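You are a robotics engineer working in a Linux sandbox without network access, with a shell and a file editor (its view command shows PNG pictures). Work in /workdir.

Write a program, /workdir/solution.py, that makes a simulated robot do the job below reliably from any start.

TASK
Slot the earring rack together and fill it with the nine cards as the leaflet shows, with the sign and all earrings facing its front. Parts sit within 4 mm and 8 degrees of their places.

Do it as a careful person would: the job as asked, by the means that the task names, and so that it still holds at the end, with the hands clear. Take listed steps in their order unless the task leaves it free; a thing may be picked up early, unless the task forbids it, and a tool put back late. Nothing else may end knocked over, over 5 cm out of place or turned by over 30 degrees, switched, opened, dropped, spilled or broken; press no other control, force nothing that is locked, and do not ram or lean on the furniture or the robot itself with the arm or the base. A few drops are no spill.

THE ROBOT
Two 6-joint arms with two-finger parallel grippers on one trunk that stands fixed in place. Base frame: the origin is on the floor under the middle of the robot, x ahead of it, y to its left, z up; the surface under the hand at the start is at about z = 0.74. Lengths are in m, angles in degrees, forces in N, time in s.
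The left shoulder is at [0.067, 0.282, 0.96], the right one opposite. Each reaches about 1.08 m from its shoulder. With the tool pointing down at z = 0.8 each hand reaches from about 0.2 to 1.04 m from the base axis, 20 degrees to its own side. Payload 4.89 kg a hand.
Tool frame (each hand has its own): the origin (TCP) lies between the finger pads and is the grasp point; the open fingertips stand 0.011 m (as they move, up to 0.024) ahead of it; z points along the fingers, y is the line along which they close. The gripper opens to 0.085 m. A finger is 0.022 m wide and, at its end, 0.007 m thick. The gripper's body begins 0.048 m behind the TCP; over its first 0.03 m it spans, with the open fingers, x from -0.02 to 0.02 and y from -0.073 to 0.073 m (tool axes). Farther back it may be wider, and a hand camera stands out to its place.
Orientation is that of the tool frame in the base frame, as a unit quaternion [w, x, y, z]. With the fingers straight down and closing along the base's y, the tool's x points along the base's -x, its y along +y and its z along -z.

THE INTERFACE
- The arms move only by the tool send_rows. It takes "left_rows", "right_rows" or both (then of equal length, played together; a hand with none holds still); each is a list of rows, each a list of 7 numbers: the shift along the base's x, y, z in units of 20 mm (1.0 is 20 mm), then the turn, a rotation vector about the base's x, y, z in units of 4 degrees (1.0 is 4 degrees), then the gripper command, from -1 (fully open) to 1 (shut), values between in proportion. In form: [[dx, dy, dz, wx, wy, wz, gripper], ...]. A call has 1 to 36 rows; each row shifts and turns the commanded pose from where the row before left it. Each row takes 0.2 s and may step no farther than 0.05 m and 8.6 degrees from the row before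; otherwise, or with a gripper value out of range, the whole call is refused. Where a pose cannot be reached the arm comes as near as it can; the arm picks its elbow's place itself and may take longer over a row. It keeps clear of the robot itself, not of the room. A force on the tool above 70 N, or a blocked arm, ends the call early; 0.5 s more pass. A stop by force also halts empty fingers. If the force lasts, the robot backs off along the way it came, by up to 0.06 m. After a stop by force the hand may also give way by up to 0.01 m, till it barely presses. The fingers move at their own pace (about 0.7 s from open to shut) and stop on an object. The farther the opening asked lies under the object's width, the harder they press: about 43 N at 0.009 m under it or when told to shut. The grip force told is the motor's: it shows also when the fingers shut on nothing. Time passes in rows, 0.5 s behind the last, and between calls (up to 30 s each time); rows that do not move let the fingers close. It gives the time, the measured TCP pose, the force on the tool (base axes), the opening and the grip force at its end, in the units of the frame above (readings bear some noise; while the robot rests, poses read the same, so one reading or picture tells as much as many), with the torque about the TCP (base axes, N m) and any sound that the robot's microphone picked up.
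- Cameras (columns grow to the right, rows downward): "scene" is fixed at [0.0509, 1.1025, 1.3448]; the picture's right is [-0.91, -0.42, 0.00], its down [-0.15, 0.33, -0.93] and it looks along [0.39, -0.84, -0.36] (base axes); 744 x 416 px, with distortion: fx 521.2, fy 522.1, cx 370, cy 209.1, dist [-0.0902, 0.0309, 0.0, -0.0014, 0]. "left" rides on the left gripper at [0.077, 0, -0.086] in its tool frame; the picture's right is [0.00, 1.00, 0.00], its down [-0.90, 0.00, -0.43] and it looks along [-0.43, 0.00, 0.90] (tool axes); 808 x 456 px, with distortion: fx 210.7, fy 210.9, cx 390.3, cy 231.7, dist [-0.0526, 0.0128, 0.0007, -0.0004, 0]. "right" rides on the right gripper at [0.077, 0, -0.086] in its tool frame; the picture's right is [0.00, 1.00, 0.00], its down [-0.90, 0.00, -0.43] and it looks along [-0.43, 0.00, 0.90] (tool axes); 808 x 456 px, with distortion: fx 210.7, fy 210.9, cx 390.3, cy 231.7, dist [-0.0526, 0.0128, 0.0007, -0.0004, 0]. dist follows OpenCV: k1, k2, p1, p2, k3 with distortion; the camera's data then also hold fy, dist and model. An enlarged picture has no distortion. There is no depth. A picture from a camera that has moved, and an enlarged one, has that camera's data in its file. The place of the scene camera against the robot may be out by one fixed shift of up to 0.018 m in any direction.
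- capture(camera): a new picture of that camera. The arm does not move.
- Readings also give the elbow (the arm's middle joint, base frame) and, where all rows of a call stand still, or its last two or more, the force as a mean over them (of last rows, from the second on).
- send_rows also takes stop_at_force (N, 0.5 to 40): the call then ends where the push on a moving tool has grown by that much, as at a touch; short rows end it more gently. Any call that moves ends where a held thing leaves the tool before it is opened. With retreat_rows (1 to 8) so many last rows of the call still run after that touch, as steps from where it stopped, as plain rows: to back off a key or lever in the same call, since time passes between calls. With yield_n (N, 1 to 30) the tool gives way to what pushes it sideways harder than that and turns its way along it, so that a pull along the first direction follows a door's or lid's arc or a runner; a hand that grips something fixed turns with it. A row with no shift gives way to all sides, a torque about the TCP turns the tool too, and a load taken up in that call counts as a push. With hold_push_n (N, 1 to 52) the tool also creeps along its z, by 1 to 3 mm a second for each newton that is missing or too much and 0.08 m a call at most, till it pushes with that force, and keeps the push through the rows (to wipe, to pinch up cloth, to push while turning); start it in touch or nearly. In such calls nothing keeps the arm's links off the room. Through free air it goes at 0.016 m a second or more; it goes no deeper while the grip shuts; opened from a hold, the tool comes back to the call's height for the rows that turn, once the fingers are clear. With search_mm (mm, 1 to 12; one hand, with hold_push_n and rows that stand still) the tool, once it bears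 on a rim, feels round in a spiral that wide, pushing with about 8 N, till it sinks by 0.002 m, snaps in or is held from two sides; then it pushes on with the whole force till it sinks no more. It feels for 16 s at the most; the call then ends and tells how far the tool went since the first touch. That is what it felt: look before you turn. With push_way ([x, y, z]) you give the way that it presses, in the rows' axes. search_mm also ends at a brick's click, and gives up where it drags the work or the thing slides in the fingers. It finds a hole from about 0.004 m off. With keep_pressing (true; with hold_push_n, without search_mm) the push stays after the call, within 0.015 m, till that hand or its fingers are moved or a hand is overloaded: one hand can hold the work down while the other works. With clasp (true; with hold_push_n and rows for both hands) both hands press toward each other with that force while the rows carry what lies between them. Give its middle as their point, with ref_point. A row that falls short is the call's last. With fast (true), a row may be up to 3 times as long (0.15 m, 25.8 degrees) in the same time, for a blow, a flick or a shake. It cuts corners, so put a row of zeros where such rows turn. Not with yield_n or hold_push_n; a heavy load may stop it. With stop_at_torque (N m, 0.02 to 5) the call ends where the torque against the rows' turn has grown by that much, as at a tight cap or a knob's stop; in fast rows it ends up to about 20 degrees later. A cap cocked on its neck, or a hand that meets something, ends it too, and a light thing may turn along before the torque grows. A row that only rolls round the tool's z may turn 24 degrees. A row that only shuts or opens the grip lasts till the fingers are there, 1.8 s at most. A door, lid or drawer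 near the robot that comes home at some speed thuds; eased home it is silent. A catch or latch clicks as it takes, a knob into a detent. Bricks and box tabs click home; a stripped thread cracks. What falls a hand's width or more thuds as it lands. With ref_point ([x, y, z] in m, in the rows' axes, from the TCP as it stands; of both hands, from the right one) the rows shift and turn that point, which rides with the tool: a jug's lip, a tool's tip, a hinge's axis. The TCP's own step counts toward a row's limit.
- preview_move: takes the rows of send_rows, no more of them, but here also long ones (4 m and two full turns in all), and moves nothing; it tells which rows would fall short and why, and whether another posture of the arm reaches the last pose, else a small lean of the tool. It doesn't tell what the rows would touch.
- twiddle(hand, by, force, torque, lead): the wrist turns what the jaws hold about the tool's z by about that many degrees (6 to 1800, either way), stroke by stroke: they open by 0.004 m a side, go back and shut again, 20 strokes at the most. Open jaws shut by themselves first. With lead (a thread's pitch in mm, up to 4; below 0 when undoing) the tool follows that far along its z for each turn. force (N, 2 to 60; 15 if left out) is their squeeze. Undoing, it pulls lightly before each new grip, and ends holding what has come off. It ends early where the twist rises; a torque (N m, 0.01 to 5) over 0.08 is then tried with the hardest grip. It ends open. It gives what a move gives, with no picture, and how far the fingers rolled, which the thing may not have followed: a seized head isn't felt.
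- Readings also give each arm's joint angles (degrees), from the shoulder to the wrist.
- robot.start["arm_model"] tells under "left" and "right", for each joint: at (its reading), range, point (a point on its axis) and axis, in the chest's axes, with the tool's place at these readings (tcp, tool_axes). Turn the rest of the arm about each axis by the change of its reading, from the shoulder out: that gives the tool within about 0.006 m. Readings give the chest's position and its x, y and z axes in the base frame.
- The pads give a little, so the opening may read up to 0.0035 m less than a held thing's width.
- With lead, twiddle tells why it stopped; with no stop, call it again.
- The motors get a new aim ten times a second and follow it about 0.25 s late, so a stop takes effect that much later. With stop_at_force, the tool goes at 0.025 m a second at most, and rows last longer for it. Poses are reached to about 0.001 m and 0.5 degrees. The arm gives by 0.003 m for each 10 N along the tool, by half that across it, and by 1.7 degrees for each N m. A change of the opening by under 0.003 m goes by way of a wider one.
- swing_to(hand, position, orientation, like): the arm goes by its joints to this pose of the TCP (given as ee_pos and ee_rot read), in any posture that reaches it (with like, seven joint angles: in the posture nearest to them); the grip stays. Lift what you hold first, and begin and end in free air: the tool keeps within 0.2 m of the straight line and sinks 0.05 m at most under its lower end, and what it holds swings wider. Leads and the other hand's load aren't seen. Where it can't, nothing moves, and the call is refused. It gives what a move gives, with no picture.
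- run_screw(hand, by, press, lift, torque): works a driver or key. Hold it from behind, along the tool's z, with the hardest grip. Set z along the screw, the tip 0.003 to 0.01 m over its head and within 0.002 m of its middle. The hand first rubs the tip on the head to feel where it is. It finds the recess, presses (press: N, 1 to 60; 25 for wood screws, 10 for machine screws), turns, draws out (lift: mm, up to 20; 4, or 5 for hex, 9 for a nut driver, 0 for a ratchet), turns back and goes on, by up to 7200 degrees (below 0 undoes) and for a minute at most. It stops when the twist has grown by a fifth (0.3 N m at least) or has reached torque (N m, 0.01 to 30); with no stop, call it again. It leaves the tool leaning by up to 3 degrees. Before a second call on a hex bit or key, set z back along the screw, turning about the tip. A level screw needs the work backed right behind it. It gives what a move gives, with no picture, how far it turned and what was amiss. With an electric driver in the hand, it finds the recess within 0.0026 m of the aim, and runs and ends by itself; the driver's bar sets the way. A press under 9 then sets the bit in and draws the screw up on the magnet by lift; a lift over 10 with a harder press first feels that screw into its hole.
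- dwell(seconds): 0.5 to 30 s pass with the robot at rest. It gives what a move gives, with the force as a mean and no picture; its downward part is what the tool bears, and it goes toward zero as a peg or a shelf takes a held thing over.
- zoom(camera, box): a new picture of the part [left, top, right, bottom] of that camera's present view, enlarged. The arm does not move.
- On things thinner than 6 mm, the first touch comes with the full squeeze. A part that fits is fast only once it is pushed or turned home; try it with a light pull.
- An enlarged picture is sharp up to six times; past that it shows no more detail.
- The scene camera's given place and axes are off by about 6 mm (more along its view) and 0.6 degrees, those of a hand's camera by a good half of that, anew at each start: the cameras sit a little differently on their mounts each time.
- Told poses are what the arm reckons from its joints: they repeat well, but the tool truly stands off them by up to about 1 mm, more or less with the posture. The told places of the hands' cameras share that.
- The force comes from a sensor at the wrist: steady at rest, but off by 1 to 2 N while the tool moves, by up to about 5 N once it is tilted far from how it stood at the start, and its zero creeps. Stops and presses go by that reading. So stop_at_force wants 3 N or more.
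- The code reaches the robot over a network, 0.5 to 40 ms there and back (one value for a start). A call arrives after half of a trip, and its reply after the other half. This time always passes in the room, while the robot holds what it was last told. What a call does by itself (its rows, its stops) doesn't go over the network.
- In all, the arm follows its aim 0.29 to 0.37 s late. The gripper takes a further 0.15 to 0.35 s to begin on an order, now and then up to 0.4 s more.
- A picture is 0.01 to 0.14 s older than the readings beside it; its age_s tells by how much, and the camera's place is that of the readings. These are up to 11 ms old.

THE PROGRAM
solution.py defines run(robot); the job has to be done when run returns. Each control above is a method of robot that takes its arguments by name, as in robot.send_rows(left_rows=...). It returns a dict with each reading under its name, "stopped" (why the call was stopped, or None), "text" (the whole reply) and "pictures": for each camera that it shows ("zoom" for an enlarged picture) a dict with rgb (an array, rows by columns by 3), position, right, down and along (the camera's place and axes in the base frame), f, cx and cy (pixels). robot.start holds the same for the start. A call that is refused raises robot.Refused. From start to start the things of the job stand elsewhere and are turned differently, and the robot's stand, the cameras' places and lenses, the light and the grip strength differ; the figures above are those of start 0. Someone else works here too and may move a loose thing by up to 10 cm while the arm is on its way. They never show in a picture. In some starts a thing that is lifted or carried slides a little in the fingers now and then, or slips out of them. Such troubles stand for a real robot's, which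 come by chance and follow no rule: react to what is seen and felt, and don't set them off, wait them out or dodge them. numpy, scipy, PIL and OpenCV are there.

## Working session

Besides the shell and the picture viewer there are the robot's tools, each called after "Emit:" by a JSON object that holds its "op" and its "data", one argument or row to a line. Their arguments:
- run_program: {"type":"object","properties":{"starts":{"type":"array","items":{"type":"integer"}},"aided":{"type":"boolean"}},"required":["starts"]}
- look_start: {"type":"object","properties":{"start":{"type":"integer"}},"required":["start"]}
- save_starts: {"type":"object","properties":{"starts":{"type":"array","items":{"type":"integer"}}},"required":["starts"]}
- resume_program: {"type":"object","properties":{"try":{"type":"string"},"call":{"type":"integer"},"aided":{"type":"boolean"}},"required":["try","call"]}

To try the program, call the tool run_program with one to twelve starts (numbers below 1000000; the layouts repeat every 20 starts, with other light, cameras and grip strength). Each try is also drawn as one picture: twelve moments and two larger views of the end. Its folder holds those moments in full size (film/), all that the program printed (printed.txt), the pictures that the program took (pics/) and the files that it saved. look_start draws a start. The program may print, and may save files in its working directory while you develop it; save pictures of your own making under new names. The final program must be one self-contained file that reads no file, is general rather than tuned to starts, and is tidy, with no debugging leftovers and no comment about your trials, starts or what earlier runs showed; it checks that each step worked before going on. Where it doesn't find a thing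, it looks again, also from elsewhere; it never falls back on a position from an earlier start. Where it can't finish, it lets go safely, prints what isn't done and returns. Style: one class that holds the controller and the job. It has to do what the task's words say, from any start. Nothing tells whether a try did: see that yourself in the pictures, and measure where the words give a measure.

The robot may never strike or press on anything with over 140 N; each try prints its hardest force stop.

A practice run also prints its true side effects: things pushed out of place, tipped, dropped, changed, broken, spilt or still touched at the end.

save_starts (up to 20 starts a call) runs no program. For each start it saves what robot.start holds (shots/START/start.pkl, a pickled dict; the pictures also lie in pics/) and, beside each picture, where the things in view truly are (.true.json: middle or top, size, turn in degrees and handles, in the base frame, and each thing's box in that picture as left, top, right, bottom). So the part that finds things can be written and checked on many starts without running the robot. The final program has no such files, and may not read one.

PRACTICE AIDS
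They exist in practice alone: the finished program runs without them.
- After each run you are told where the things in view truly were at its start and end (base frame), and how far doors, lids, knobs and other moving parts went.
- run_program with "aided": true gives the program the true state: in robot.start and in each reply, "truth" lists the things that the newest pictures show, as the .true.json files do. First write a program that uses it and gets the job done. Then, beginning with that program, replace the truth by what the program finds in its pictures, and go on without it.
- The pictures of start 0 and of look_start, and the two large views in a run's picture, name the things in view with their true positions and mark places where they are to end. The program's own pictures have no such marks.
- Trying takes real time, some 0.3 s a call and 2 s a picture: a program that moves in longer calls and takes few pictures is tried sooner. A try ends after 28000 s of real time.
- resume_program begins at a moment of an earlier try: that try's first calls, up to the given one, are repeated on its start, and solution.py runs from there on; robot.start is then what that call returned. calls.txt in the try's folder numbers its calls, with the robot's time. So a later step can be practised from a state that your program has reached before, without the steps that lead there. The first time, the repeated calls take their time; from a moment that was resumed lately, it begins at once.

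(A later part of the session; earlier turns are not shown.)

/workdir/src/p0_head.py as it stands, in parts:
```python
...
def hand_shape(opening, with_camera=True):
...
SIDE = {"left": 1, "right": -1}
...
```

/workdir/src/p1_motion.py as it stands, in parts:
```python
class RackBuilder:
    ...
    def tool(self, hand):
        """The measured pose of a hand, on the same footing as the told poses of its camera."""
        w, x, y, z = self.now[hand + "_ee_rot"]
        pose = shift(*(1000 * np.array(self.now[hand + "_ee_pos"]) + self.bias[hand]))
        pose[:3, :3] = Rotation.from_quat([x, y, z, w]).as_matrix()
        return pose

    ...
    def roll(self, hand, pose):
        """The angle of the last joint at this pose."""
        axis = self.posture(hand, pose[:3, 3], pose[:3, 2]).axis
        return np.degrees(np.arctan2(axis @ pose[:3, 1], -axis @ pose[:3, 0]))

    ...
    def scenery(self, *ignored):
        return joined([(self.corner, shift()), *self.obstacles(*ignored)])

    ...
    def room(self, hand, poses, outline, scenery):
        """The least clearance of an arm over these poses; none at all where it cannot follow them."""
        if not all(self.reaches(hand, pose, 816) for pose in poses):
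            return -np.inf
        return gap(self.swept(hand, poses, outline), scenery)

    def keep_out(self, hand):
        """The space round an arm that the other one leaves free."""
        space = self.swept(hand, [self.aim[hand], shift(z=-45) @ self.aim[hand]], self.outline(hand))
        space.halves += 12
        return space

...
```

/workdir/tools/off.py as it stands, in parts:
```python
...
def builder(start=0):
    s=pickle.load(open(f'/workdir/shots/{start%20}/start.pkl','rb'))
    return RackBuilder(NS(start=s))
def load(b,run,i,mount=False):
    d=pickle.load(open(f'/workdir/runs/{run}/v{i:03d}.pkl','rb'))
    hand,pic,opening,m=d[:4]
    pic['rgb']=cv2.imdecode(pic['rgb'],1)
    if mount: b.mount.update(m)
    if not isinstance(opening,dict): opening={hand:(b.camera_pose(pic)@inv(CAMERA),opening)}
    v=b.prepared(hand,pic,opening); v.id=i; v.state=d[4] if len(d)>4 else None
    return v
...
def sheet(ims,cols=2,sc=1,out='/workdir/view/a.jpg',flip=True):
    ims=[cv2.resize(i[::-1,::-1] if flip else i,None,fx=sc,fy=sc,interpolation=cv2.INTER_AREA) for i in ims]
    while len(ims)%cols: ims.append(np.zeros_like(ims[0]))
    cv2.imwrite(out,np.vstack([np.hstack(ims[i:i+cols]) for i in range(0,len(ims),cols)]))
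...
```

```bash
cd /workdir && cat src/p3_stock.py
```

```text
    # ------------------------------------------------------------------ what is on the table

    def add(self, kind, pose, host=None):
        thing = SimpleNamespace(kind=kind, name=kind, model=MODELS[kind], pose=pose, host=host,
                                held=None, origin=None, seat=None)
        self.things.append(thing)
        return thing

    def group(self, thing):
        """A thing with all that stands in it."""
        return [thing, *(other for other in self.things if other.host is thing)]

    def group_model(self, thing):
        return joined([(member.model, inv(thing.pose) @ member.pose) for member in self.group(thing)])

    def shift_group(self, thing, pose):
        motion = pose @ inv(thing.pose)
        for member in self.group(thing):
            member.pose = motion @ member.pose

    def loads(self, view):
        """What the hands hold in this picture, as pairs of a model and its pose."""
        return [(part.model, view.tools[hand] @ part.held) for hand, part in self.load.items() if part is not None]

    def refit(self, views, thing, spread, search=None):
        """Brings the pose of a thing, and of all that stands in it, up to date; tells whether it was seen."""
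        screens = self.obstacles(*self.group(thing)) + self.loads(views[0])
        fit = self.fit(views, self.group_model(thing), thing.pose, spread, search, screens)
        if fit.match > 0.45:
            self.shift_group(thing, fit.pose)
        return fit.match > 0.45

    def survey(self, stations):
        """Pictures from well above the table, by each hand from its own side."""
        views = []
        for hand, side in SIDE.items():
            for x, y, yaw, tilt in stations:
                self.travel(hand, pointing(x, side * y, 1080, side * yaw, tilt))
                views.append(self.picture(hand))
            self.park(hand)
        return views

    @staticmethod
    def looking(target, yaw, tilt, distance):
        """The pose of a hand whose camera looks at a point from this side and this far."""
        pose = pointing(0, 0, 0, yaw, tilt)
        return shift(*(target - distance * (pose @ turn(y=-19))[:3, 2] - (pose @ CAMERA)[:3, 3])) @ pose

    def vantage(self, hand, target, yaw, tilt, distance):
        """Brings the hand's camera to look at a point from this side, or tells that it cannot."""
        for scale in (1.0, 1.15, 1.3, 1.5):
            goal = self.looking(target, yaw, tilt, scale * distance)
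            if self.reaches(hand, goal) and self.room(hand, [goal], self.outline(hand), self.scenery()) > 20:
                return self.make_way(hand, goal)
        return False

    def views_round(self, hand, target, radius, count):
        """Pictures of a place from several sides, by this hand or else by the other."""
        views = []
        for eye, yaw in itertools.product((hand, OTHER[hand]), (0, 55, -55, 100, -100)):
            if len(views) < count and self.vantage(eye, target, SIDE[eye] * yaw, 12, 200 + radius):
                views.append(self.picture(eye, target + radius * grid((-1, 1), (-1, 1), (-0.5, 0.5))))
        if not views:
            raise Setback("no hand can look at the place")
        return views

    def take_stock(self):
        """Finds everything on the table, looking from more places as long as something is missing."""
        views = self.survey([(540, 250, 0, 0), (780, 250, 0, 5), (650, 100, 90, 0)])
        for hand in SIDE:
            self.note_table([view for view in views if view.hand == hand])
        ahead = self.wall(views, [grid([x], range(0, 400, 10), [TABLE]) for x in range(930, 1300, 5)])[0]
        right = self.wall(views, [grid(range(350, 720, 10), [y], [TABLE]) for y in range(-545, -850, -5)])[1]
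        self.corner = corner_shape(ahead, right)
        missing = {}
        for kind, (count, height, part, places) in STOCK.items():
            missing[kind] = [self.add(kind, shift(z=TABLE + height)) for _ in range(count)]
            for place in places:
                self.add(part, shift(z=TABLE + height) @ shift(*place), missing[kind][0])
        for stations in ([], [(430, 120, 0, 0), (660, 60, 0, 10)], [(620, 330, -60, 0), (760, 150, 50, 5)]):
            views += self.survey(stations) if missing else []
            for kind, things in list(missing.items()):
                yaws = range(0, 360 if kind in ("panel holder", "leaflet") else 180, 3)
                poses = self.search(views, things[0], (700, -30), 520, yaws, len(things))
                if len(poses) == len(things):
                    for thing, pose in zip(missing.pop(kind), poses):
                        self.shift_group(thing, pose)
        if missing:
            raise Setback("not found: " + ", ".join(missing))
        self.base = self.things[0]
        self.base.pose = self.front_first(views, self.base.pose)
        for hand in SIDE:
            self.calibrate(hand)
        for thing in self.things:
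            if thing.host is None and thing.kind not in ("base", "leaflet"):
                self.refit(views, thing, (6, 6, 0.3, 0.05, 0.05, 3), (6, 6, 0, 0, 0, 3))
        self.read_sign()
        self.read_cards()

    def find_again(self, hand, thing):
        """Looks from above, and from more and more sides, for a thing that has been moved."""
        views, centre, yaw = [], thing.pose[:3, 3], heading(thing.pose)
        others = [other for other in self.things if other is not thing and other.kind == thing.kind and other.host is None]
        for swing in (0, 60, -60, 120, -120):
            if not self.vantage(hand, centre, swing - SIDE[hand] * 15, 0 if swing else 10, 400):
                continue
            views.append(self.picture(hand, centre + rectangle(230, 230, 0)))
            poses = self.search(views, thing, centre, 140, yaw + np.arange(-60, 61, 3), 1 + len(others))
            poses = [pose for pose in poses if all(np.linalg.norm((pose - other.pose)[:3, 3]) > 20 for other in others)]
            if poses:
                return self.shift_group(thing, min(poses, key=lambda pose: np.linalg.norm(pose[:3, 3] - centre)))
        raise Setback("the %s was not found again" % thing.name)

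    def locate(self, hand, part):
        """Finds a part that is not where it should be, near where it was lost or where it was taken from."""
        holder, home = part.origin
        size = np.linalg.norm(np.ptp(corners(part.model), axis=0))
        views = self.views_round(hand, carry(part.pose, middle(part.model)) - [0, 0, 20], 40 + size / 2, 3)
        if holder is not None:
            home = inv(holder.pose) @ home
            self.refit(views, holder, (3, 3, 0.7, 0.1, 0.1, 1.5), (6, 6, 0, 0, 0, 3))
            home = holder.pose @ home
        searches = ((0, 14, 14, 14, 0, 0), (14, 0, 14, 0, 14, 0), (18, 18, 0, 0, 0, 14))
        best = max((self.fit_warily(views, part.model, guess, (4, 4, 4, 4, 4, 4), searches, self.obstacles(part),
                                    guess @ shift(*middle(part.model))) for guess in (home, part.pose)),
                   key=lambda fit: fit.match)
        self.note("LOCATE", part.name, round(best.match, 2), to_six(inv(home) @ best.pose), carry(best.pose, middle(part.model)))
        if best.match < 0.55:
            raise Setback("the %s was not found again" % part.name)
        part.pose = best.pose
        part.host = holder if np.linalg.norm((part.pose - home)[:3, 3]) < 15 else None

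    def front_first(self, views, pose):
        """The base's pose, turned so that its brass plate lies at the front."""
        strip = grid(range(-24, 25, 4), [-72], [12])
        plain = np.median(self.colours_at(views, carry(pose, strip + [0, 40, 0])), axis=0)
        poses = [pose, pose @ turn(z=180)]
        contrasts = [np.linalg.norm((self.colours_at(views, carry(p, np.r_[strip - [0, 2, 0], strip + [0, 2, 0]])) - plain)
                                    * [1, 3, 1], axis=1).mean() for p in poses]
        return poses[int(np.argmax(contrasts))]

    def calibrate(self, hand):
        """Finds how the hand's camera sits on its mount, from pictures of the base taken from several sides."""
        for _ in range(3):
            views = []
            for yaw, tilt in ((0, 0), (0, -25), (90, -25), (90, 5), (-90, 5), (-90, -25), (0, 25), (45, 10), (-45, 10)):
                if len(views) < 6 and self.vantage(hand, self.base.pose[:3, 3], SIDE[hand] * yaw, tilt, 320):
                    views.append(self.picture(hand, carry(self.base.pose, corners(BASE)), 12))
            agreeing = [self.solve_mount(hand, views, search) for search in ((11, 11, 14, 0, 0, 0), (4, 4, 4, 0, 0, 0), None)]
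            if agreeing[-1] >= max(len(views) - 1, 4):
                return
            self.find_again(hand, self.base)
        raise Setback("the camera of the %s hand could not be calibrated" % hand)

    def solve_mount(self, hand, views, search):
        """Sets the camera's mount and the base's pose so that these pictures agree; tells how many of them do."""
        sightings = []
        for view in views:
            fit = self.fit([view], BASE, self.base.pose, (8, 8, 8, 1, 1, 3), search, self.obstacles(self.base))
            scatter = 4 * np.linalg.inv(fit.information + 1e-3 * np.eye(6)) + np.diag([0.4] * 3 + [0.04] * 3) ** 2
            if fit.match > 0.5:
                sightings.append((view.told, inv(self.eye(view)) @ fit.pose, np.linalg.cholesky(np.linalg.inv(scatter)).T))

        def base_at(x):
            return shift(x[6], x[7], TABLE + 6 + x[8]) @ turn(z=x[9])

        def residuals(x):
            misses = [weight @ to_six(inv(told @ to_pose(x[:6]) @ seen) @ base_at(x)) for told, seen, weight in sightings]
            return np.concatenate([x[:3] / 5, x[3:6] / 0.35, x[8:9], *misses])

        if len(sightings) < 3:
            return 0
        start = np.r_[to_six(self.mount[hand]), self.base.pose[:2, 3], 0, heading(self.base.pose)]
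        solution = least_squares(residuals, start, loss="soft_l1", f_scale=1.5)
        self.mount[hand], self.base.pose = to_pose(solution.x[:6]), base_at(solution.x)
        return int(np.sum(np.abs(solution.fun[7:]).reshape(-1, 6).max(axis=1) < 4))

    def face_view(self, thing, tilt, distance):
        """A picture of a holder with its parts from the side nearer to the robot, which becomes its front."""
        if thing.pose[:2, 1] @ thing.pose[:2, 3] < 0:
            for member in self.group(thing):
                member.pose = member.pose @ turn(z=180)
        for swing in (0, 20, -20):
            for hand in sorted(SIDE, key=lambda hand: -SIDE[hand] * thing.pose[1, 3]):
                if self.vantage(hand, thing.pose[:3, 3] + [0, 0, 30], heading(thing.pose) + 90 + swing, tilt, distance):
                    view = self.picture(hand, carry(thing.pose, corners(self.group_model(thing))))
                    if self.refit([view], thing, (4, 4, 0.3, 0.05, 0.05, 2), (6, 6, 0, 0, 0, 3)):
                        return view
                    self.find_again(hand, thing)
                    break
        raise Setback("the %s could not be seen" % thing.name)

    def read_sign(self):
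        """Tells the sign's green front from its plain back."""
        sign = next(thing for thing in self.things if thing.kind == "sign")
        view = self.face_view(sign.host, 25, 260)
        face = self.colours_at([view], carry(sign.pose, grid(range(-88, 89, 8), [-2], (20, 30, 40))))
        if np.median(face[:, 0] - 2 * face[:, 1]) > 0.1:
            sign.pose = sign.pose @ turn(z=180)

    def read_cards(self):
        """Tells the cards' colours, and on which side their earrings hang."""
        cards = [thing for thing in self.things if thing.kind == "card"]
        view = self.face_view(cards[0].host, 14, 240)
        plain = []
        for card in cards:
            plain.append(np.median(self.colours_at([view], carry(card.pose, grid(range(-18, 19, 3), [-1], (52, 55, 58)))), axis=0))
            drops = self.colours_at([view], carry(card.pose, grid((-11, -10, -9, 9, 10, 11), [-4], range(24, 32))))
            if np.percentile(np.linalg.norm((drops - plain[-1]) * [1, 2, 0], axis=1), 70) < 0.4:
                card.pose = card.pose @ turn(z=180)
            card.pose = card.pose @ SAG
        self.refit([view], cards[0].host, (3, 3, 0.3, 0.05, 0.05, 1), (3, 3, 0, 0, 0, 0))
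        order = sorted(range(9), key=lambda k: plain[k][2] + plain[k][0])
        order[3:] = sorted(order[3:], key=lambda k: plain[k][0])
        for rank, k in enumerate(order):
            cards[k].name = ("black", "white", "brown")[rank // 3] + " card"
```

```bash
cd /workdir && cat src/p4_job.py
```

```text
    # ------------------------------------------------------------------ one part from its place to its seat

    def fits_hand(self, hand, pose, opening, rise, scenery):
        """Whether the hand has room at this pose, and on the way straight up from it."""
        poses = [shift(z=z) @ pose for z in np.linspace(0, rise, 5)]
        return all(self.reaches(hand, pose) for pose in poses) and self.room(hand, poses, hand_shape(opening), scenery) > 2.5

    def strain(self, hand, pose):
        """How unhandy a pose is: far on the other arm's side, at a stretch, or with the wrist wound up."""
        span = self.posture(hand, pose[:3, 3], pose[:3, 2]).span
        return max(-SIDE[hand] * pose[1, 3], 0) / 40 + max(span - 770, 0) / 12 + max(abs(self.roll(hand, pose)) - 140, 0) / 10

    def can_deliver(self, hand, part, grasp, seat, start):
        """Whether a hand that holds a part like this can bring it from start to its seat, and get away."""
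        kind, scenery = KINDS[part.kind], self.scenery(part)
        goal = self.base.pose @ seat @ grasp
        hover = shift(z=kind.depth + HOVER) @ goal
        laden = joined([(hand_shape(kind.width), shift()), (part.model, inv(grasp))])
        filled = joined([(scenery, shift()), (part.model, self.base.pose @ seat)])
        return (self.fits_hand(hand, goal, kind.release, kind.depth + HOVER, scenery)
                and self.route(hand, start, hover, laden, scenery)
                and self.route(hand, hover, self.parking(hand), hand_shape(kind.release), filled))

    def plan(self, parts, seats):
        """The handiest way to bring one of these parts to one of these seats: hand, part, grasp and seat."""
        kind = KINDS[parts[0].kind]
        options = []
        for hand, part, (cost, grasp), seat in itertools.product(SIDE, parts, kind.grasps, seats):
            strains = (self.strain(hand, shift(z=kind.lift) @ pose @ grasp) for pose in (stance(part.pose), self.base.pose @ seat))
            setbacks = sum(4 + 12 * (tried is grasp) for side, tried in self.failed if side == hand)
            options.append((cost + sum(strains) + setbacks, hand, part, grasp, seat))
        for _, hand, part, grasp, seat in sorted(options, key=lambda option: option[0]):
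            pose = stance(part.pose) @ grasp
            lifted = shift(z=kind.lift) @ pose
            if (gap(joined([(hand_shape(50), grasp)]), part.model) > 3
                    and self.fits_hand(hand, pose, kind.approach, kind.lift, self.scenery(part))
                    and self.can_deliver(hand, part, grasp, seat, lifted)
                    and self.route(hand, self.parking(hand), lifted, hand_shape(kind.approach), self.scenery())):
                return hand, part, grasp, seat
        raise Setback("no hand can bring a %s to its place" % parts[0].name)

    def pick(self, hand, part, grasp):
        kind, holder = KINDS[part.kind], part.host or part
        self.jaws[hand] = kind.approach
        self.travel(hand, shift(z=kind.lift) @ stance(part.pose) @ grasp)
        view = self.picture(hand, carry(holder.pose, corners(self.group_model(holder))))
        if not self.refit([view], holder, (3, 3, 0.7, 0.1, 0.1, 1.5), (5, 5, 0, 0, 0, 2)):
            self.find_again(hand, holder)
            raise Setback("the %s was not where it had been" % part.name)
        goal = stance(part.pose) @ grasp
        aim = self.corrected(hand, goal)
        if not self.move(hand, shift(z=kind.lift - 6) @ aim, aim, speed=7, rest=1, stop_at_force=7):
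            self.failed.append((hand, grasp))
            self.go(hand, shift(z=kind.lift) @ goal)
            self.find_again(hand, holder)
            raise Setback("the fingers met something on their way to the %s" % part.name)
        self.set_jaws(hand, 0)
        slip = to_six(inv(self.tool(hand)) @ goal) * [1, 0, 1, 0, 1, 0]
        part.origin = (part.host, part.pose) if part.origin is None else part.origin
        part.held, part.host, self.load[hand] = to_pose(slip) @ inv(grasp), None, part
        self.check_loads()
        self.go(hand, shift(z=kind.lift) @ self.aim[hand], speed=12)

    def post_watch(self, hand):
        """Brings the idle hand to where its camera sees the rack's front or back; tells whether it got there."""
        target, side = carry(self.base.pose, [0, 0, 110]), SIDE[hand]
        scenery = joined([(self.scenery(), shift()), (self.keep_out(OTHER[hand]), shift())])
        posts = []
        for bearing, distance in itertools.product(range(65, 156, 10), (400, 470, 540)):
            pose = self.looking(target, side * bearing + 180, 30, distance)
            slant = max(0.8 - abs(np.sin(np.radians(side * bearing - heading(self.base.pose)))), 0)
            if self.reaches(hand, pose) and self.room(hand, [pose], self.outline(hand), scenery) > 22:
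                there = np.allclose(pose, self.aim[hand], atol=0.03, rtol=0.02)
                posts.append((10 * slant + abs(bearing - 120) / 45 + abs(distance - 470) / 100 - 2 * there, there, pose))
        return any(there or self.pass_by(hand, pose) for _, there, pose in sorted(posts, key=lambda post: post[0])[:3])

    def second_view(self, hand, points):
        """The idle hand's picture of these points, put on the footing on which the rack's pose is known."""
        view = self.picture(hand, points, 14)
        fit = self.fit([view], self.group_model(self.base), self.base.pose, (1.5, 1.5, 1.5, 0.05, 0.05, 0.05),
                       (3, 3, 0, 0, 0, 0), self.loads(view))
        if fit.match > 0.4:
            view.told = self.base.pose @ inv(fit.pose) @ view.told
        return view

    def look_at_load(self, hand, seat, watched):
        """Measures the rack, and how the part sits in the fingers; tells whether it sat as it was thought to."""
        part, tool = self.load[hand], self.tool(hand)
        points = np.r_[carry(self.base.pose @ seat, corners(part.model)), carry(tool @ part.held, corners(part.model))]
        views = [self.picture(hand, points, 14)]
        if not self.refit(views, self.base, (2, 2, 0.7, 0.1, 0.1, 0.6), (3, 3, 0, 0, 0, 0)):
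            raise Setback("the rack was not where it had been")
        if watched:
            views.append(self.second_view(OTHER[hand], points))
        fit = self.fit_warily(views, part.model, tool @ part.held, (3, 0.5, 5, 0.4, 4, 0.4),
                              ((4, 0, 8, 0, 7, 0), (9, 0, 20, 0, 12, 0)), self.obstacles(), tool @ shift(z=14))
        self.note('LOAD', part.name, round(fit.match, 2), fit.moved)
        if fit.match > 0.5:
            part.held = inv(tool) @ fit.pose
        return fit.match > 0.5 and np.abs(fit.moved).max() < 3

    def offset(self, hand, seat):
        """The held part's pose against its seat."""
        return to_six(inv(self.base.pose @ seat) @ self.tool(hand) @ self.load[hand].held)

    def place(self, hand, part, seat):
        kind = KINDS[part.kind]
        half = min(np.abs(corners(part.model)[:, :2]).max(), PANEL_XS[1])

        def above(height, aside=(0, 0)):
            return self.base.pose @ seat @ shift(*aside, kind.depth + height) @ inv(part.held)

        self.travel(hand, above(HOVER))
        watched = self.post_watch(OTHER[hand])
        view = self.picture(hand, carry(self.base.pose, corners(BASE)))
        if not self.refit([view], self.base, (3, 3, 0.7, 0.1, 0.1, 1.5), (5, 5, 0, 0, 0, 2)):
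            self.find_again(hand, self.base)
            raise Setback("the rack was not where it had been")
        for aside in ((0, 0), (0, 0), (1, 0.5), (-1, -0.5), (-1, 0.5), (1, -0.5)):
            for _ in range(3):
                self.move(hand, self.corrected(hand, above(12)), speed=10, stop_at_force=5)
                if self.look_at_load(hand, seat, watched):
                    break
            for height in (3.5, 2.5, 2, 2):
                self.move(hand, self.corrected(hand, above(height, aside)), speed=8, stop_at_force=6)
                error = self.offset(hand, seat) - [*aside, 0, 0, 0, 0]
                self.note("error", error)
                if np.hypot(*error[:2]) + half * np.radians(abs(error[5])) < 0.9 or self.now["stopped"]:
                    break
            for force, radius, pace in ((6, 0, 1.4), (11, 0.8, 0.6), (11, 0.8, 0.6)):
                rest = self.offset(hand, seat)[2]
                if rest > 1.8:
                    steps = np.arange(1, (rest + 3.5) / pace + 1)
                    self.play(hand, [shift(radius * np.cos(k), radius * np.sin(k), -pace * k) @ self.aim[hand] for k in steps],
                              stop_at_force=force)
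                    self.note("pressed", self.offset(hand, seat))
            if abs(self.offset(hand, seat)[2]) > 1.8:
                self.look_at_load(hand, seat, watched)
            if abs(self.offset(hand, seat)[2]) < 1.8:
                break
        else:
            raise Setback("the %s did not go in" % part.name)
        part.host, part.seat = self.base, seat
        self.let_go(hand, self.base.pose @ seat @ (SAG if part.kind == "card" else shift()))
        points = carry(part.pose, corners(part.model))
        view = self.second_view(OTHER[hand], points) if watched else self.picture(hand, points)
        self.confirm(hand, part, [view])

    def let_go(self, hand, pose):
        """Opens the fingers round the held part, which now rests at this pose, and draws them up."""
        part, self.load[hand] = self.load[hand], None
        part.pose = pose
        self.set_jaws(hand, KINDS[part.kind].release)
        self.go(hand, shift(z=KINDS[part.kind].depth + HOVER) @ self.aim[hand], speed=15)

    def confirm(self, hand, part, views):
        """Checks that a part sits in its seat, from more sides if it seems not to; if not, it is to be taken again."""
        frame = part.pose @ shift(*middle(part.model))
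        for last in (False, True):
            fit = self.fit_warily(views, part.model, part.pose, (1, 1, 3, 2, 2, 0.5), ((0, 0, 14, 6, 6, 0),), self.obstacles(part), frame)
            self.note('VERIFY', part.name, round(fit.match, 2), fit.moved)
            if fit.match > 0.45 and np.all(np.abs(fit.moved) < (3, 3, 3, 4, 4, 4)):
                return
            if not last:
                views = self.views_round(hand, frame[:3, 3], 130, 3)
                self.refit(views, self.base, (2, 2, 0.7, 0.1, 0.1, 0.6), (3, 3, 0, 0, 0, 0))
                frame = part.pose @ shift(*middle(part.model))
        part.host = part.seat = None
        self.astray.append((hand, part))
        raise Setback("the %s does not sit in its place" % part.name)

    def put_back(self, hand):
        """Sets the held part down gently where it was taken from."""
        part = self.load[hand]
        goal = stance(part.origin[1]) @ inv(part.held)
        if not self.make_way(hand, shift(z=KINDS[part.kind].lift) @ goal):
            goal = shift(z=TABLE - self.aim[hand][2, 3]) @ self.aim[hand]
        self.move(hand, shift(z=-3) @ goal, speed=6, stop_at_force=5)
        self.astray.append((hand, part))
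        self.let_go(hand, self.tool(hand) @ part.held)

    # ------------------------------------------------------------------ the job

    def free_seats(self, seats):
        taken = [thing.seat[:3, 3] for thing in self.things if thing.seat is not None]
        return [seat for seat in seats if not any(np.allclose(seat[:3, 3], place) for place in taken)]

    def fill(self, name, seats):
        """Brings one part of this name to one of these seats, going on from wherever a setback has left it."""
        for hand, part in self.load.items():
            if part is not None:
                for seat in seats:
                    if not self.failed and self.can_deliver(hand, part, inv(part.held), seat, self.aim[hand]):
                        return self.place(hand, part, seat)
                self.put_back(hand)
        while self.astray:
            self.locate(*self.astray[0])
            self.astray.pop(0)
        parts = [thing for thing in self.things if thing.name == name and thing.seat is None]
        hand, part, grasp, seat = self.plan([part for part in parts if part.origin is not None] or parts, seats)
        self.pick(hand, part, grasp)
        self.place(hand, part, seat)

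    def assemble(self):
        for name, seats in LEAFLET_STEPS:
            setbacks = 0
            while self.free_seats(seats):
                try:
                    self.fill(name, self.free_seats(seats))
                    self.failed, setbacks = [], 0
                except Setback as setback:
                    self.note("SETBACK", setback)
                    setbacks += 1
                    if setbacks > 4:
                        raise

    def run(self):
        for hand in SIDE:
            self.go(hand, shift(z=max(1080 - self.aim[hand][2, 3], 0)) @ self.aim[hand])
        for hand in SIDE:
            self.park(hand)
        self.take_stock()
        self.assemble()
        for hand in SIDE:
            self.park(hand)
```

```bash
cd /workdir && ls; ls tools exp; cat tools/off.py; cat tools/mk_resume.py; cat tools/lg.sh; cat tools/raw.py tools/ov.py; cat exp/seesaw.py
```

```text
__pycache__
build.sh
exp
pics
runs
shots
solution.py
src
start0
tools
view
exp:
buckle.py
seesaw.py

tools:
lg.sh
lib0.py
mk_resume.py
mont.py
off.py
ov.py
overview.py
raw.py
reach.py
rect.py
t_arm.py
t_cal.py
t_cal2.py
t_col.py
t_crop.py
t_dim.py
t_find.py
t_leaf.py
t_plan.py
t_room.py
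t_tray.py
t_wall.py
t_way.py
import glob,pickle,json,sys,re,time
import numpy as np, cv2
src=''.join(open(f).read() for f in sorted(glob.glob('/workdir/src/p*.py')))
exec(compile(src,'core','exec'))
np.set_printoptions(precision=2,suppress=True,linewidth=170)
from types import SimpleNamespace as NS
def builder(start=0):
    s=pickle.load(open(f'/workdir/shots/{start%20}/start.pkl','rb'))
    return RackBuilder(NS(start=s))
def load(b,run,i,mount=False):
    d=pickle.load(open(f'/workdir/runs/{run}/v{i:03d}.pkl','rb'))
    hand,pic,opening,m=d[:4]
    pic['rgb']=cv2.imdecode(pic['rgb'],1)
    if mount: b.mount.update(m)
    if not isinstance(opening,dict): opening={hand:(b.camera_pose(pic)@inv(CAMERA),opening)}
    v=b.prepared(hand,pic,opening); v.id=i; v.state=d[4] if len(d)>4 else None
    return v
def truth(i,name):
    T={}
    for c in ('scene','left','right'):
        for t in json.load(open(f'/workdir/shots/{i%20}/pics/000_{c}.true.json'))['things']:
            T[(t['name'],tuple(t['centre']))]=t
    out=[]
    for t in T.values():
        if name in t['name']:
            z=746 if 'base' in name else t['foot_top_z'][0]*1000
            out.append(shift(t['centre'][0]*1000,t['centre'][1]*1000,z)@turn(z=t['yaw']))
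    return out
def draw(b,v,items,im=None,screens=(),step=2.0):
    im=v.rgb[:,:,::-1].copy() if im is None else im
    for k,(model,pose) in enumerate(items):
        ends=carry(pose,model.edges[:,:2]); eye=b.eye(v)[:3,3]
        facing=np.einsum("ikj,ij->ik", model.edges[:, 2:] @ pose[:3, :3].T, unit(eye - ends.mean(axis=1)))
        P=np.concatenate([np.linspace(a,c,max(3,int(np.linalg.norm(a-c)/step))) for a,c in ends[facing.max(1)>0.02]])
        P=P[b.in_sight(v,P,[*items,*screens])]
        for u in b.project(v,P)[0]:
            cv2.circle(im,(int(u[0]*16),int(u[1]*16)),10,[(0,0,255),(0,255,0),(255,0,255),(0,255,255)][k%4],-1,cv2.LINE_AA,4)
    return im
def sheet(ims,cols=2,sc=1,out='/workdir/view/a.jpg',flip=True):
    ims=[cv2.resize(i[::-1,::-1] if flip else i,None,fx=sc,fy=sc,interpolation=cv2.INTER_AREA) for i in ims]
    while len(ims)%cols: ims.append(np.zeros_like(ims[0]))
    cv2.imwrite(out,np.vstack([np.hstack(ims[i:i+cols]) for i in range(0,len(ims),cols)]))
def fits(run):
    F=pickle.load(open(f'/workdir/runs/{run}/fits.pkl','rb'))
    return [NS(who=w,ids=i,model=NS(**m),before=p,after=q,screens=[(NS(**a),c) for a,c in s],spread=sp,search=se,frame=fr) for w,i,m,p,q,s,sp,se,fr in F]
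def overlay(b,run,i,F,step=2.0,raw=False):
    v=load(b,run,i,True); im=v.rgb[:,:,::-1].copy()
    if not raw:
        for k,f in enumerate([f for f in F if i in f.ids and len(f.ids)<3]):
            if f.who=='second_view':
                if f.after is not None: v.told=f.before@inv(f.after)@v.told
                continue
            ends=carry(f.after,f.model.edges[:,:2]); eye=b.eye(v)[:3,3]
            facing=np.einsum("ikj,ij->ik", f.model.edges[:, 2:] @ f.after[:3, :3].T, unit(eye - ends.mean(axis=1)))
            P=np.concatenate([np.linspace(a,c,max(3,int(np.linalg.norm(a-c)/step))) for a,c in ends[facing.max(1)>0.02]])
            P=P[b.in_sight(v,P,[(f.model,f.after),*f.screens])]
            for u in b.project(v,P)[0]:
                cv2.circle(im,(int(u[0]*16),int(u[1]*16)),10,[(0,0,255),(0,255,0),(255,0,255),(0,255,255)][k%4],-1,cv2.LINE_AA,4)
    return im
def restore(run,i=None):
    b=builder(int(run.split('start')[1]))
    i=i or len(glob.glob(f'/workdir/runs/{run}/v*.pkl'))
    v=load(b,run,i,True); st=v.state
    b.things=[NS(**t,model=MODELS[t['kind']]) for t in st['things']]
    for t in b.things: t.host=None if t.host is None else b.things[t.host]
    b.load={h:None if k is None else b.things[k] for h,k in st['load'].items()}
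    b.base=b.things[0]; b.table_colour=st['table']; b.aim=dict(v.tools)
    return b,v
# mk_resume.py RUN VIEW BODYFILE : a solution.py that takes up the state of an earlier try (development only)
import sys,pickle,base64,glob,zlib,re
import numpy as np
run,i,body=sys.argv[1],int(sys.argv[2]),open(sys.argv[3]).read()
d=pickle.load(open(f'/workdir/runs/{run}/v{i:03d}.pkl','rb'))
n=int(re.search(r'start(\d+)',run).group(1))
st=dict(d[4]); st.pop('truth',None)
plain=lambda o: {k:plain(v) for k,v in o.items()} if isinstance(o,dict) else [plain(v) for v in o] if isinstance(o,(list,tuple)) else ('ARR',o.tolist()) if isinstance(o,np.ndarray) else o.item() if isinstance(o,np.generic) else o
for t in st['things']:
    o=t.get('origin')
    if o is not None and not isinstance(o[0],(int,type(None))):
        t['origin']=(next(k for k,u in enumerate(st['things']) if u['kind']==o[0].kind),o[1])
blob=repr(plain(dict(state=st,mount=d[3])))
src=''.join(open(f).read() for f in sorted(glob.glob('/workdir/src/p*.py')))+open('/workdir/src/dbg.py').read()
src+=f'''

def _arr(o):
    if isinstance(o, tuple) and len(o) == 2 and o[0] == 'ARR': return np.array(o[1])
    if isinstance(o, dict): return {{k: _arr(v) for k, v in o.items()}}
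    if isinstance(o, list): return [_arr(v) for v in o]
    return o
SAVED = _arr({blob})
def run(robot):
    start = dict(robot.start); start['pictures'] = {{h: robot.capture(camera=h)['pictures'][h] for h in SIDE}}
    class R:
        def __getattr__(self, k): return start if k == 'start' else getattr(robot, k)
    b = Dbg(R()); st = SAVED['state']; b.mount = SAVED['mount']; b.table_colour = st['table']
    for t in st['things']:
        n = b.add(t['kind'], t['pose']); vars(n).update(t)
    for t in b.things:
        t.host = None if t.host is None else b.things[t.host]
        if t.origin is not None: t.origin = (None if t.origin[0] is None else b.things[t.origin[0]], t.origin[1])
    b.base = b.things[0]; b.load = {{h: None if k is None else b.things[k] for h, k in st['load'].items()}}
    b.corner = corner_shape(*st.get('walls', (985, -585)))
    b.jaws = {{h: 0 if b.load[h] else b.opening(h) for h in SIDE}}
    finish(b, lambda: experiment(b))
'''+body
open('/workdir/solution.py','w').write(src); compile(src,'s','exec'); print('ok')
# compact log filter: lg.sh run
sed -e 's/doubt.*//' -e 's/ T \[[^]]*\]//' -e "s/{'stop_at_force': /SF/" -e 's/stopped in row/STOP/' -e 's/(left hand): the force on the tool changed.*//' -e 's/(right hand): the force on the tool changed.*//' -e 's/  */ /g' -e 's/ r[0-9]*\]/]/' -e 's/\[ /[/g' /workdir/runs/$1/log.txt
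from off import *
ims=[]
for a in sys.argv[3:]:
    run,i=a.split(':'); d=pickle.load(open(f'/workdir/runs/{run}/v{int(i):03d}.pkl','rb')); im=cv2.imdecode(d[1]['rgb'],1)[::-1,::-1,::-1].copy()
    cv2.putText(im,a,(5,25),0,0.7,(255,255,255),2); ims.append(im)
sheet(ims,int(sys.argv[1]),float(sys.argv[2]),flip=False)
from off import *
run=sys.argv[1]; b=builder(int(run.split('start')[1])); F=fits(run)
ims=[]
for a in sys.argv[4:]:
    im=overlay(b,run,int(a.strip('r')),F,raw='r' in a); cv2.putText(im,a,(5,25),0,0.8,(255,255,255),2); ims.append(im)
sheet(ims,int(sys.argv[2]),float(sys.argv[3]),flip=False)
def experiment(b):
    hand = 'left'
    def lying():
        return [(np.array(t['centre']) * 1000, t['yaw'], t['tilt'], t['foot_top_z']) for t in b.now['truth'] if 'black' in t['name'] and t['tilt'] > 20]
    def F(): return np.round(b.now[hand + '_ft_force'], 1)
    card = sorted([t for t in b.things if t.kind == 'card' and t.host is not None], key=lambda c: -c.pose[1, 3])[0]
    lost = next(t for t in b.things if t.kind == 'card' and t.host is None); lost.pose = shift(639, 120, 745) @ turn(z=-20) @ turn(x=90) @ shift(z=-32)
    yaw = min((0, 180), key=lambda y: abs(b.roll(hand, card.pose @ pointing(0, 0, 0, y))))
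    b.jaws[hand] = 20
    b.travel(hand, shift(z=40) @ upright(card.pose) @ pointing(0, 0, 50, yaw) @ shift(z=-24))
    b.refit([b.picture(hand, carry(card.host.pose, corners(b.group_model(card.host))))], card.host, (3, 3, 0.7, 0.1, 0.1, 1.5), (5, 5, 0, 0, 0, 2))
    for spots in ([(0, z) for z in (47, 44, 41, 38, 35, 32, 29, 26)], [(x, 16) for x in (30, 28.5, 27, 25.5, 24, 22)]):
        for x, z in spots:
            b.move(hand, upright(card.pose) @ pointing(x, 0, z, yaw) @ shift(z=-24), speed=7, stop_at_force=6)
            b.set_jaws(hand, 0); w = b.opening(hand)
            tip = carry(inv(upright(card.pose)) @ b.tool(hand), [0, 0, 24])
            b.set_jaws(hand, 20); print('tip', tip.round(1), 'w', round(w, 1))
            if w > 3.5 and x: break
        b.move(hand, upright(card.pose) @ pointing(30, 0, 70, yaw) @ shift(z=-24), speed=15)
    b.jaws[hand] = 0
    def at(c, yaw, x, z, lean=0):
        return shift(c[0], c[1], TABLE + z) @ turn(z=yaw) @ shift(x) @ turn(y=lean) @ shift(x=-7.5 * bool(lean)) @ pointing(0, 0, 0, -90) @ shift(z=-24)
    c, cy = lying()[0][:2] if lying() else (np.array([639, 120, 743]), -20)
    b.travel(hand, at(c, cy, 0, 40)); b.move(hand, at(c, cy, 0, 12)); print('free', F(), lying())
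    b.move(hand, at(c, cy, 0, 2), speed=1, stop_at_force=3); print('touch z', round(b.tool(hand)[2, 3] - 24 - TABLE, 1), F())
    b.move(hand, shift(-60, 0) @ b.aim[hand], speed=8, hold_push_n=4); print('drag', b.tool(hand)[:3, 3].round(1), F(), lying())
    b.aim[hand] = b.tool(hand)
    b.move(hand, b.aim[hand] @ turn(z=40), speed=8, hold_push_n=4); print('turn', b.tool(hand)[:3, 3].round(1), F(), lying())
    b.aim[hand] = b.tool(hand); b.go(hand, shift(z=30) @ b.aim[hand]); b.picture(hand); b.play(hand, [b.aim[hand]] * 2)
    c, cy = lying()[0][:2]; print('after', lying())
    if np.sin(np.radians(cy)) < 0: cy += 180
    b.go(hand, at(c, cy, 19.5, 30, 35)); b.go(hand, at(c, cy, 19.5, 9, 35), 8)
    for k, z in enumerate((6.5, 5.5, 4.5, 3.5, 2.5, 1.5, 0.5)):
        b.move(hand, at(c, cy, 19.5 + 0.5 * k, z, 35), speed=1)
        print(z, F(), lying())
        if abs(F()[2]) > 7: break
    b.vantage('right', c, cy + 90 if np.cos(np.radians(cy + 90)) > 0 else cy - 90, 30, 330) if False else None
    b.picture(hand, c + grid((-40, 40), (-40, 40), (0, 20)))
```

```bash
cd /workdir && ls -d */ ; ls tries 2>/dev/null | head -80; cat tools/t_plan.py
```

```text
__pycache__/
exp/
pics/
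runs/
shots/
src/
start0/
tools/
view/
from off import *
WALL={0:(1095,-640),2:(1095,-710),4:(990,-745),6:(1040,-590),7:(1145,-695),8:(1105,-695),9:(1095,-595),10:(995,-600),11:(995,-635),12:(1090,-695),13:(1085,-640),14:(1150,-645),1:(1095,-690),3:(995,-645),5:(995,-600)}
def sim(run):
    n=int(run.split('start')[1])
    i=next(i for i in range(7,40) if i>=len(glob.glob(f'/workdir/runs/{run}/v*.pkl')) or any(' card' in t['name'] for t in pickle.load(open(f'/workdir/runs/{run}/v{i:03d}.pkl','rb'))[4]['things']))
    b,v=restore(run,i); 
    for k,t in enumerate(b.things): t.origin=t.seat=None
    cards=[t for t in b.things if t.kind=='card']
    if cards[0].name=='card':
        for k,c in enumerate(cards): c.name=('black','white','brown')[k%3]+' card'
    b.corner=corner_shape(WALL[n%20][0]-5,WALL[n%20][1]+5); b.aim={h:b.parking(h) for h in SIDE}
    rows=[0]; out=[]
    def play(hand,poses,**o):
        for p in poses:
            d=to_six(inv(b.aim[hand])@p); assert np.linalg.norm(d[:3])<=50 and np.linalg.norm(d[3:])<=8.6,d
            b.aim[hand]=p
        rows[0]+=len(poses); return True
    b.play=play; b.tool=lambda h:b.aim[h]; b.note=lambda *a:None
    t0=time.time()
    for name,seats in LEAFLET_STEPS:
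        while b.free_seats(seats):
            try:
                hand,part,grasp,seat=b.plan([t for t in b.things if t.name==name and t.seat is None],b.free_seats(seats))
                k=KINDS[part.kind]; b.jaws[hand]=k.approach
                b.travel(hand,shift(z=k.lift)@stance(part.pose)@grasp)
                b.jaws[hand]=0; part.held=inv(grasp); part.host=None; b.load[hand]=part
                b.travel(hand,b.base.pose@seat@shift(z=k.depth+HOVER)@grasp)
                w=b.post_watch(OTHER[hand])
                part.host,part.seat=b.base,seat; part.pose=b.base.pose@seat; b.load[hand]=None; b.jaws[hand]=k.release
                out.append(f"{name[0]}{hand[0].upper()}{round(np.degrees(np.arccos(-grasp[2,2])))}{'' if w else '!'}")
            except Setback as e:
                print(run,*out,'FAIL',name,e); return b
    for h in SIDE: b.park(h)
    print(run,*out,'rows',rows[0],round(time.time()-t0),flush=True)
    return b
if __name__=='__main__':
    for r in sys.argv[1:]: sim(r)
```

```bash
cd /workdir && ls runs | tail -30; cat runs/010_start7/log.txt | head -30; cat runs/010_start7/calls.txt; cd tools; python3 -c "
from off import *
for i in range(20):
    b=builder(i)
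    print(i, b.tool('left')[:3,3], b.tool('right')[:3,3], [round(b.roll(h,b.tool(h))) for h in SIDE], [round(b.room(h,[b.tool(h)],hand_shape(85),b.scenery())) for h in SIDE], round(b.room('left',[b.tool('left')],hand_shape(85),b.keep_out('right'))))
"
```

```text
008_start3
008_start4
008_start5
008_start7
009_start0
009_start10
009_start11
009_start12
009_start13
009_start14
009_start2
009_start4
009_start6
009_start7
009_start8
009_start9
010_start10
010_start15
010_start16
010_start17
010_start18
010_start19
010_start2
010_start4
010_start6
010_start7
010_start8
010_start9
011_start9
012_start9
[3 t6 r5] Traceback (most recent call last):
  File "solution.py", line 1274, in run
    b.run()
    ~~~~~^^
  File "solution.py", line 1205, in run
    self.park(hand)
    ~~~~~~~~~^^^^^^
  File "solution.py", line 518, in park
    self.travel(hand, self.parking(hand))
    ~~~~~~~~~~~^^^^^^^^^^^^^^^^^^^^^^^^^^
  File "solution.py", line 511, in travel
    raise Setback("the %s hand has no free way" % hand)
<run_path>.Setback: the right hand has no free way

1 1.4 s send_rows
2 2.4 s send_rows
3 5.8 s send_rows
4 8.1 s send_rows
5 8.1 s zoom
6 9.7 s send_rows
7 9.7 s zoom
0 [ 616.2   313.41 1084.11] [ 573.19 -273.94  985.4 ] [3, 1] [30, 30] 30
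1 [ 650.59  129.66 1007.09] [ 551.44 -281.29 1049.63] [-14, 1] [30, 30] 30
2 [640.48 257.7  983.67] [ 495.34 -261.81 1052.34] [-3, 3] [30, 30] 30
3 [ 675.96  317.36 1055.26] [ 525.4  -200.37  987.12] [3, 10] [30, 30] 30
4 [ 540.11  148.51 1087.23] [ 498.27 -366.62 1045.3 ] [-16, -11] [30, 15] 30
5 [ 562.2   257.31 1034.1 ] [ 657.91 -146.54 1003.21] [-3, 13] [30, 30] 30
6 [ 663.5   327.11 1074.72] [ 527.72 -194.06 1053.24] [4, 11] [30, 30] 30
7 [ 626.23  248.63 1006.13] [ 618.84 -400.93 1043.03] [-4, -12] [30, -6] 30
8 [ 540.6   149.55 1050.29] [ 589.22 -250.18 1030.51] [-15, 4] [30, 30] 30
9 [ 711.74  271.38 1010.13] [ 611.48 -221.12 1019.98] [-1, 7] [30, 30] 30
10 [ 677.46  416.62 1083.86] [ 522.43 -205.06 1088.41] [12, 10] [30, 30] 30
11 [ 652.05  225.7  1047.74] [ 612.89 -259.4   989.88] [-6, 3] [30, 30] 30
12 [ 664.03  179.69 1033.93] [ 659.15 -380.45 1040.66] [-10, -9] [30, 0] 30
13 [ 703.06  288.78 1030.35] [ 642.61 -237.64 1062.81] [0, 5] [30, 30] 30
14 [391.53 609.21 986.32] [ 633.88 -303.44 1024.28] [50, -2] [30, 30] 30
15 [ 587.52  300.5  1057.92] [ 698.24 -353.83  981.55] [2, -6] [30, 21] 30
16 [ 565.93  302.32 1068.74] [ 565.88 -204.49 1028.78] [2, 9] [30, 30] 30
17 [ 554.36  306.71 1056.87] [ 523.98 -202.45 1057.87] [3, 10] [30, 30] 30
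18 [ 689.43  351.77 1019.93] [ 580.32 -145.07 1043.93] [6, 15] [30, 30] 30
19 [574.98 361.95 986.77] [ 594.94 -209.06 1037.93] [9, 8] [30, 30] 30
```

View /workdir/start0/pics/000_scene.png

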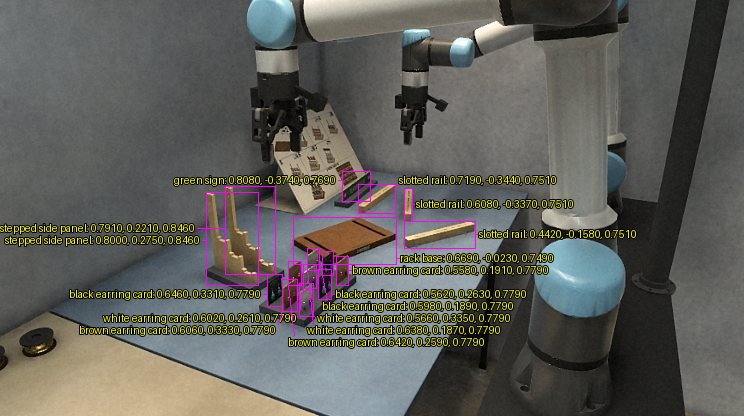

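```bash
cd /workdir/tools; python3 -c "
from off import *
ims=[]
for i in (1,4,9,10,14,16):
    s=pickle.load(open(f'/workdir/shots/{i}/start.pkl','rb'))
    ims.append(s['pictures']['scene']['rgb'][:,:,::-1])
sheet(ims,2,1,flip=False)
"
```

```text
(no output)
```

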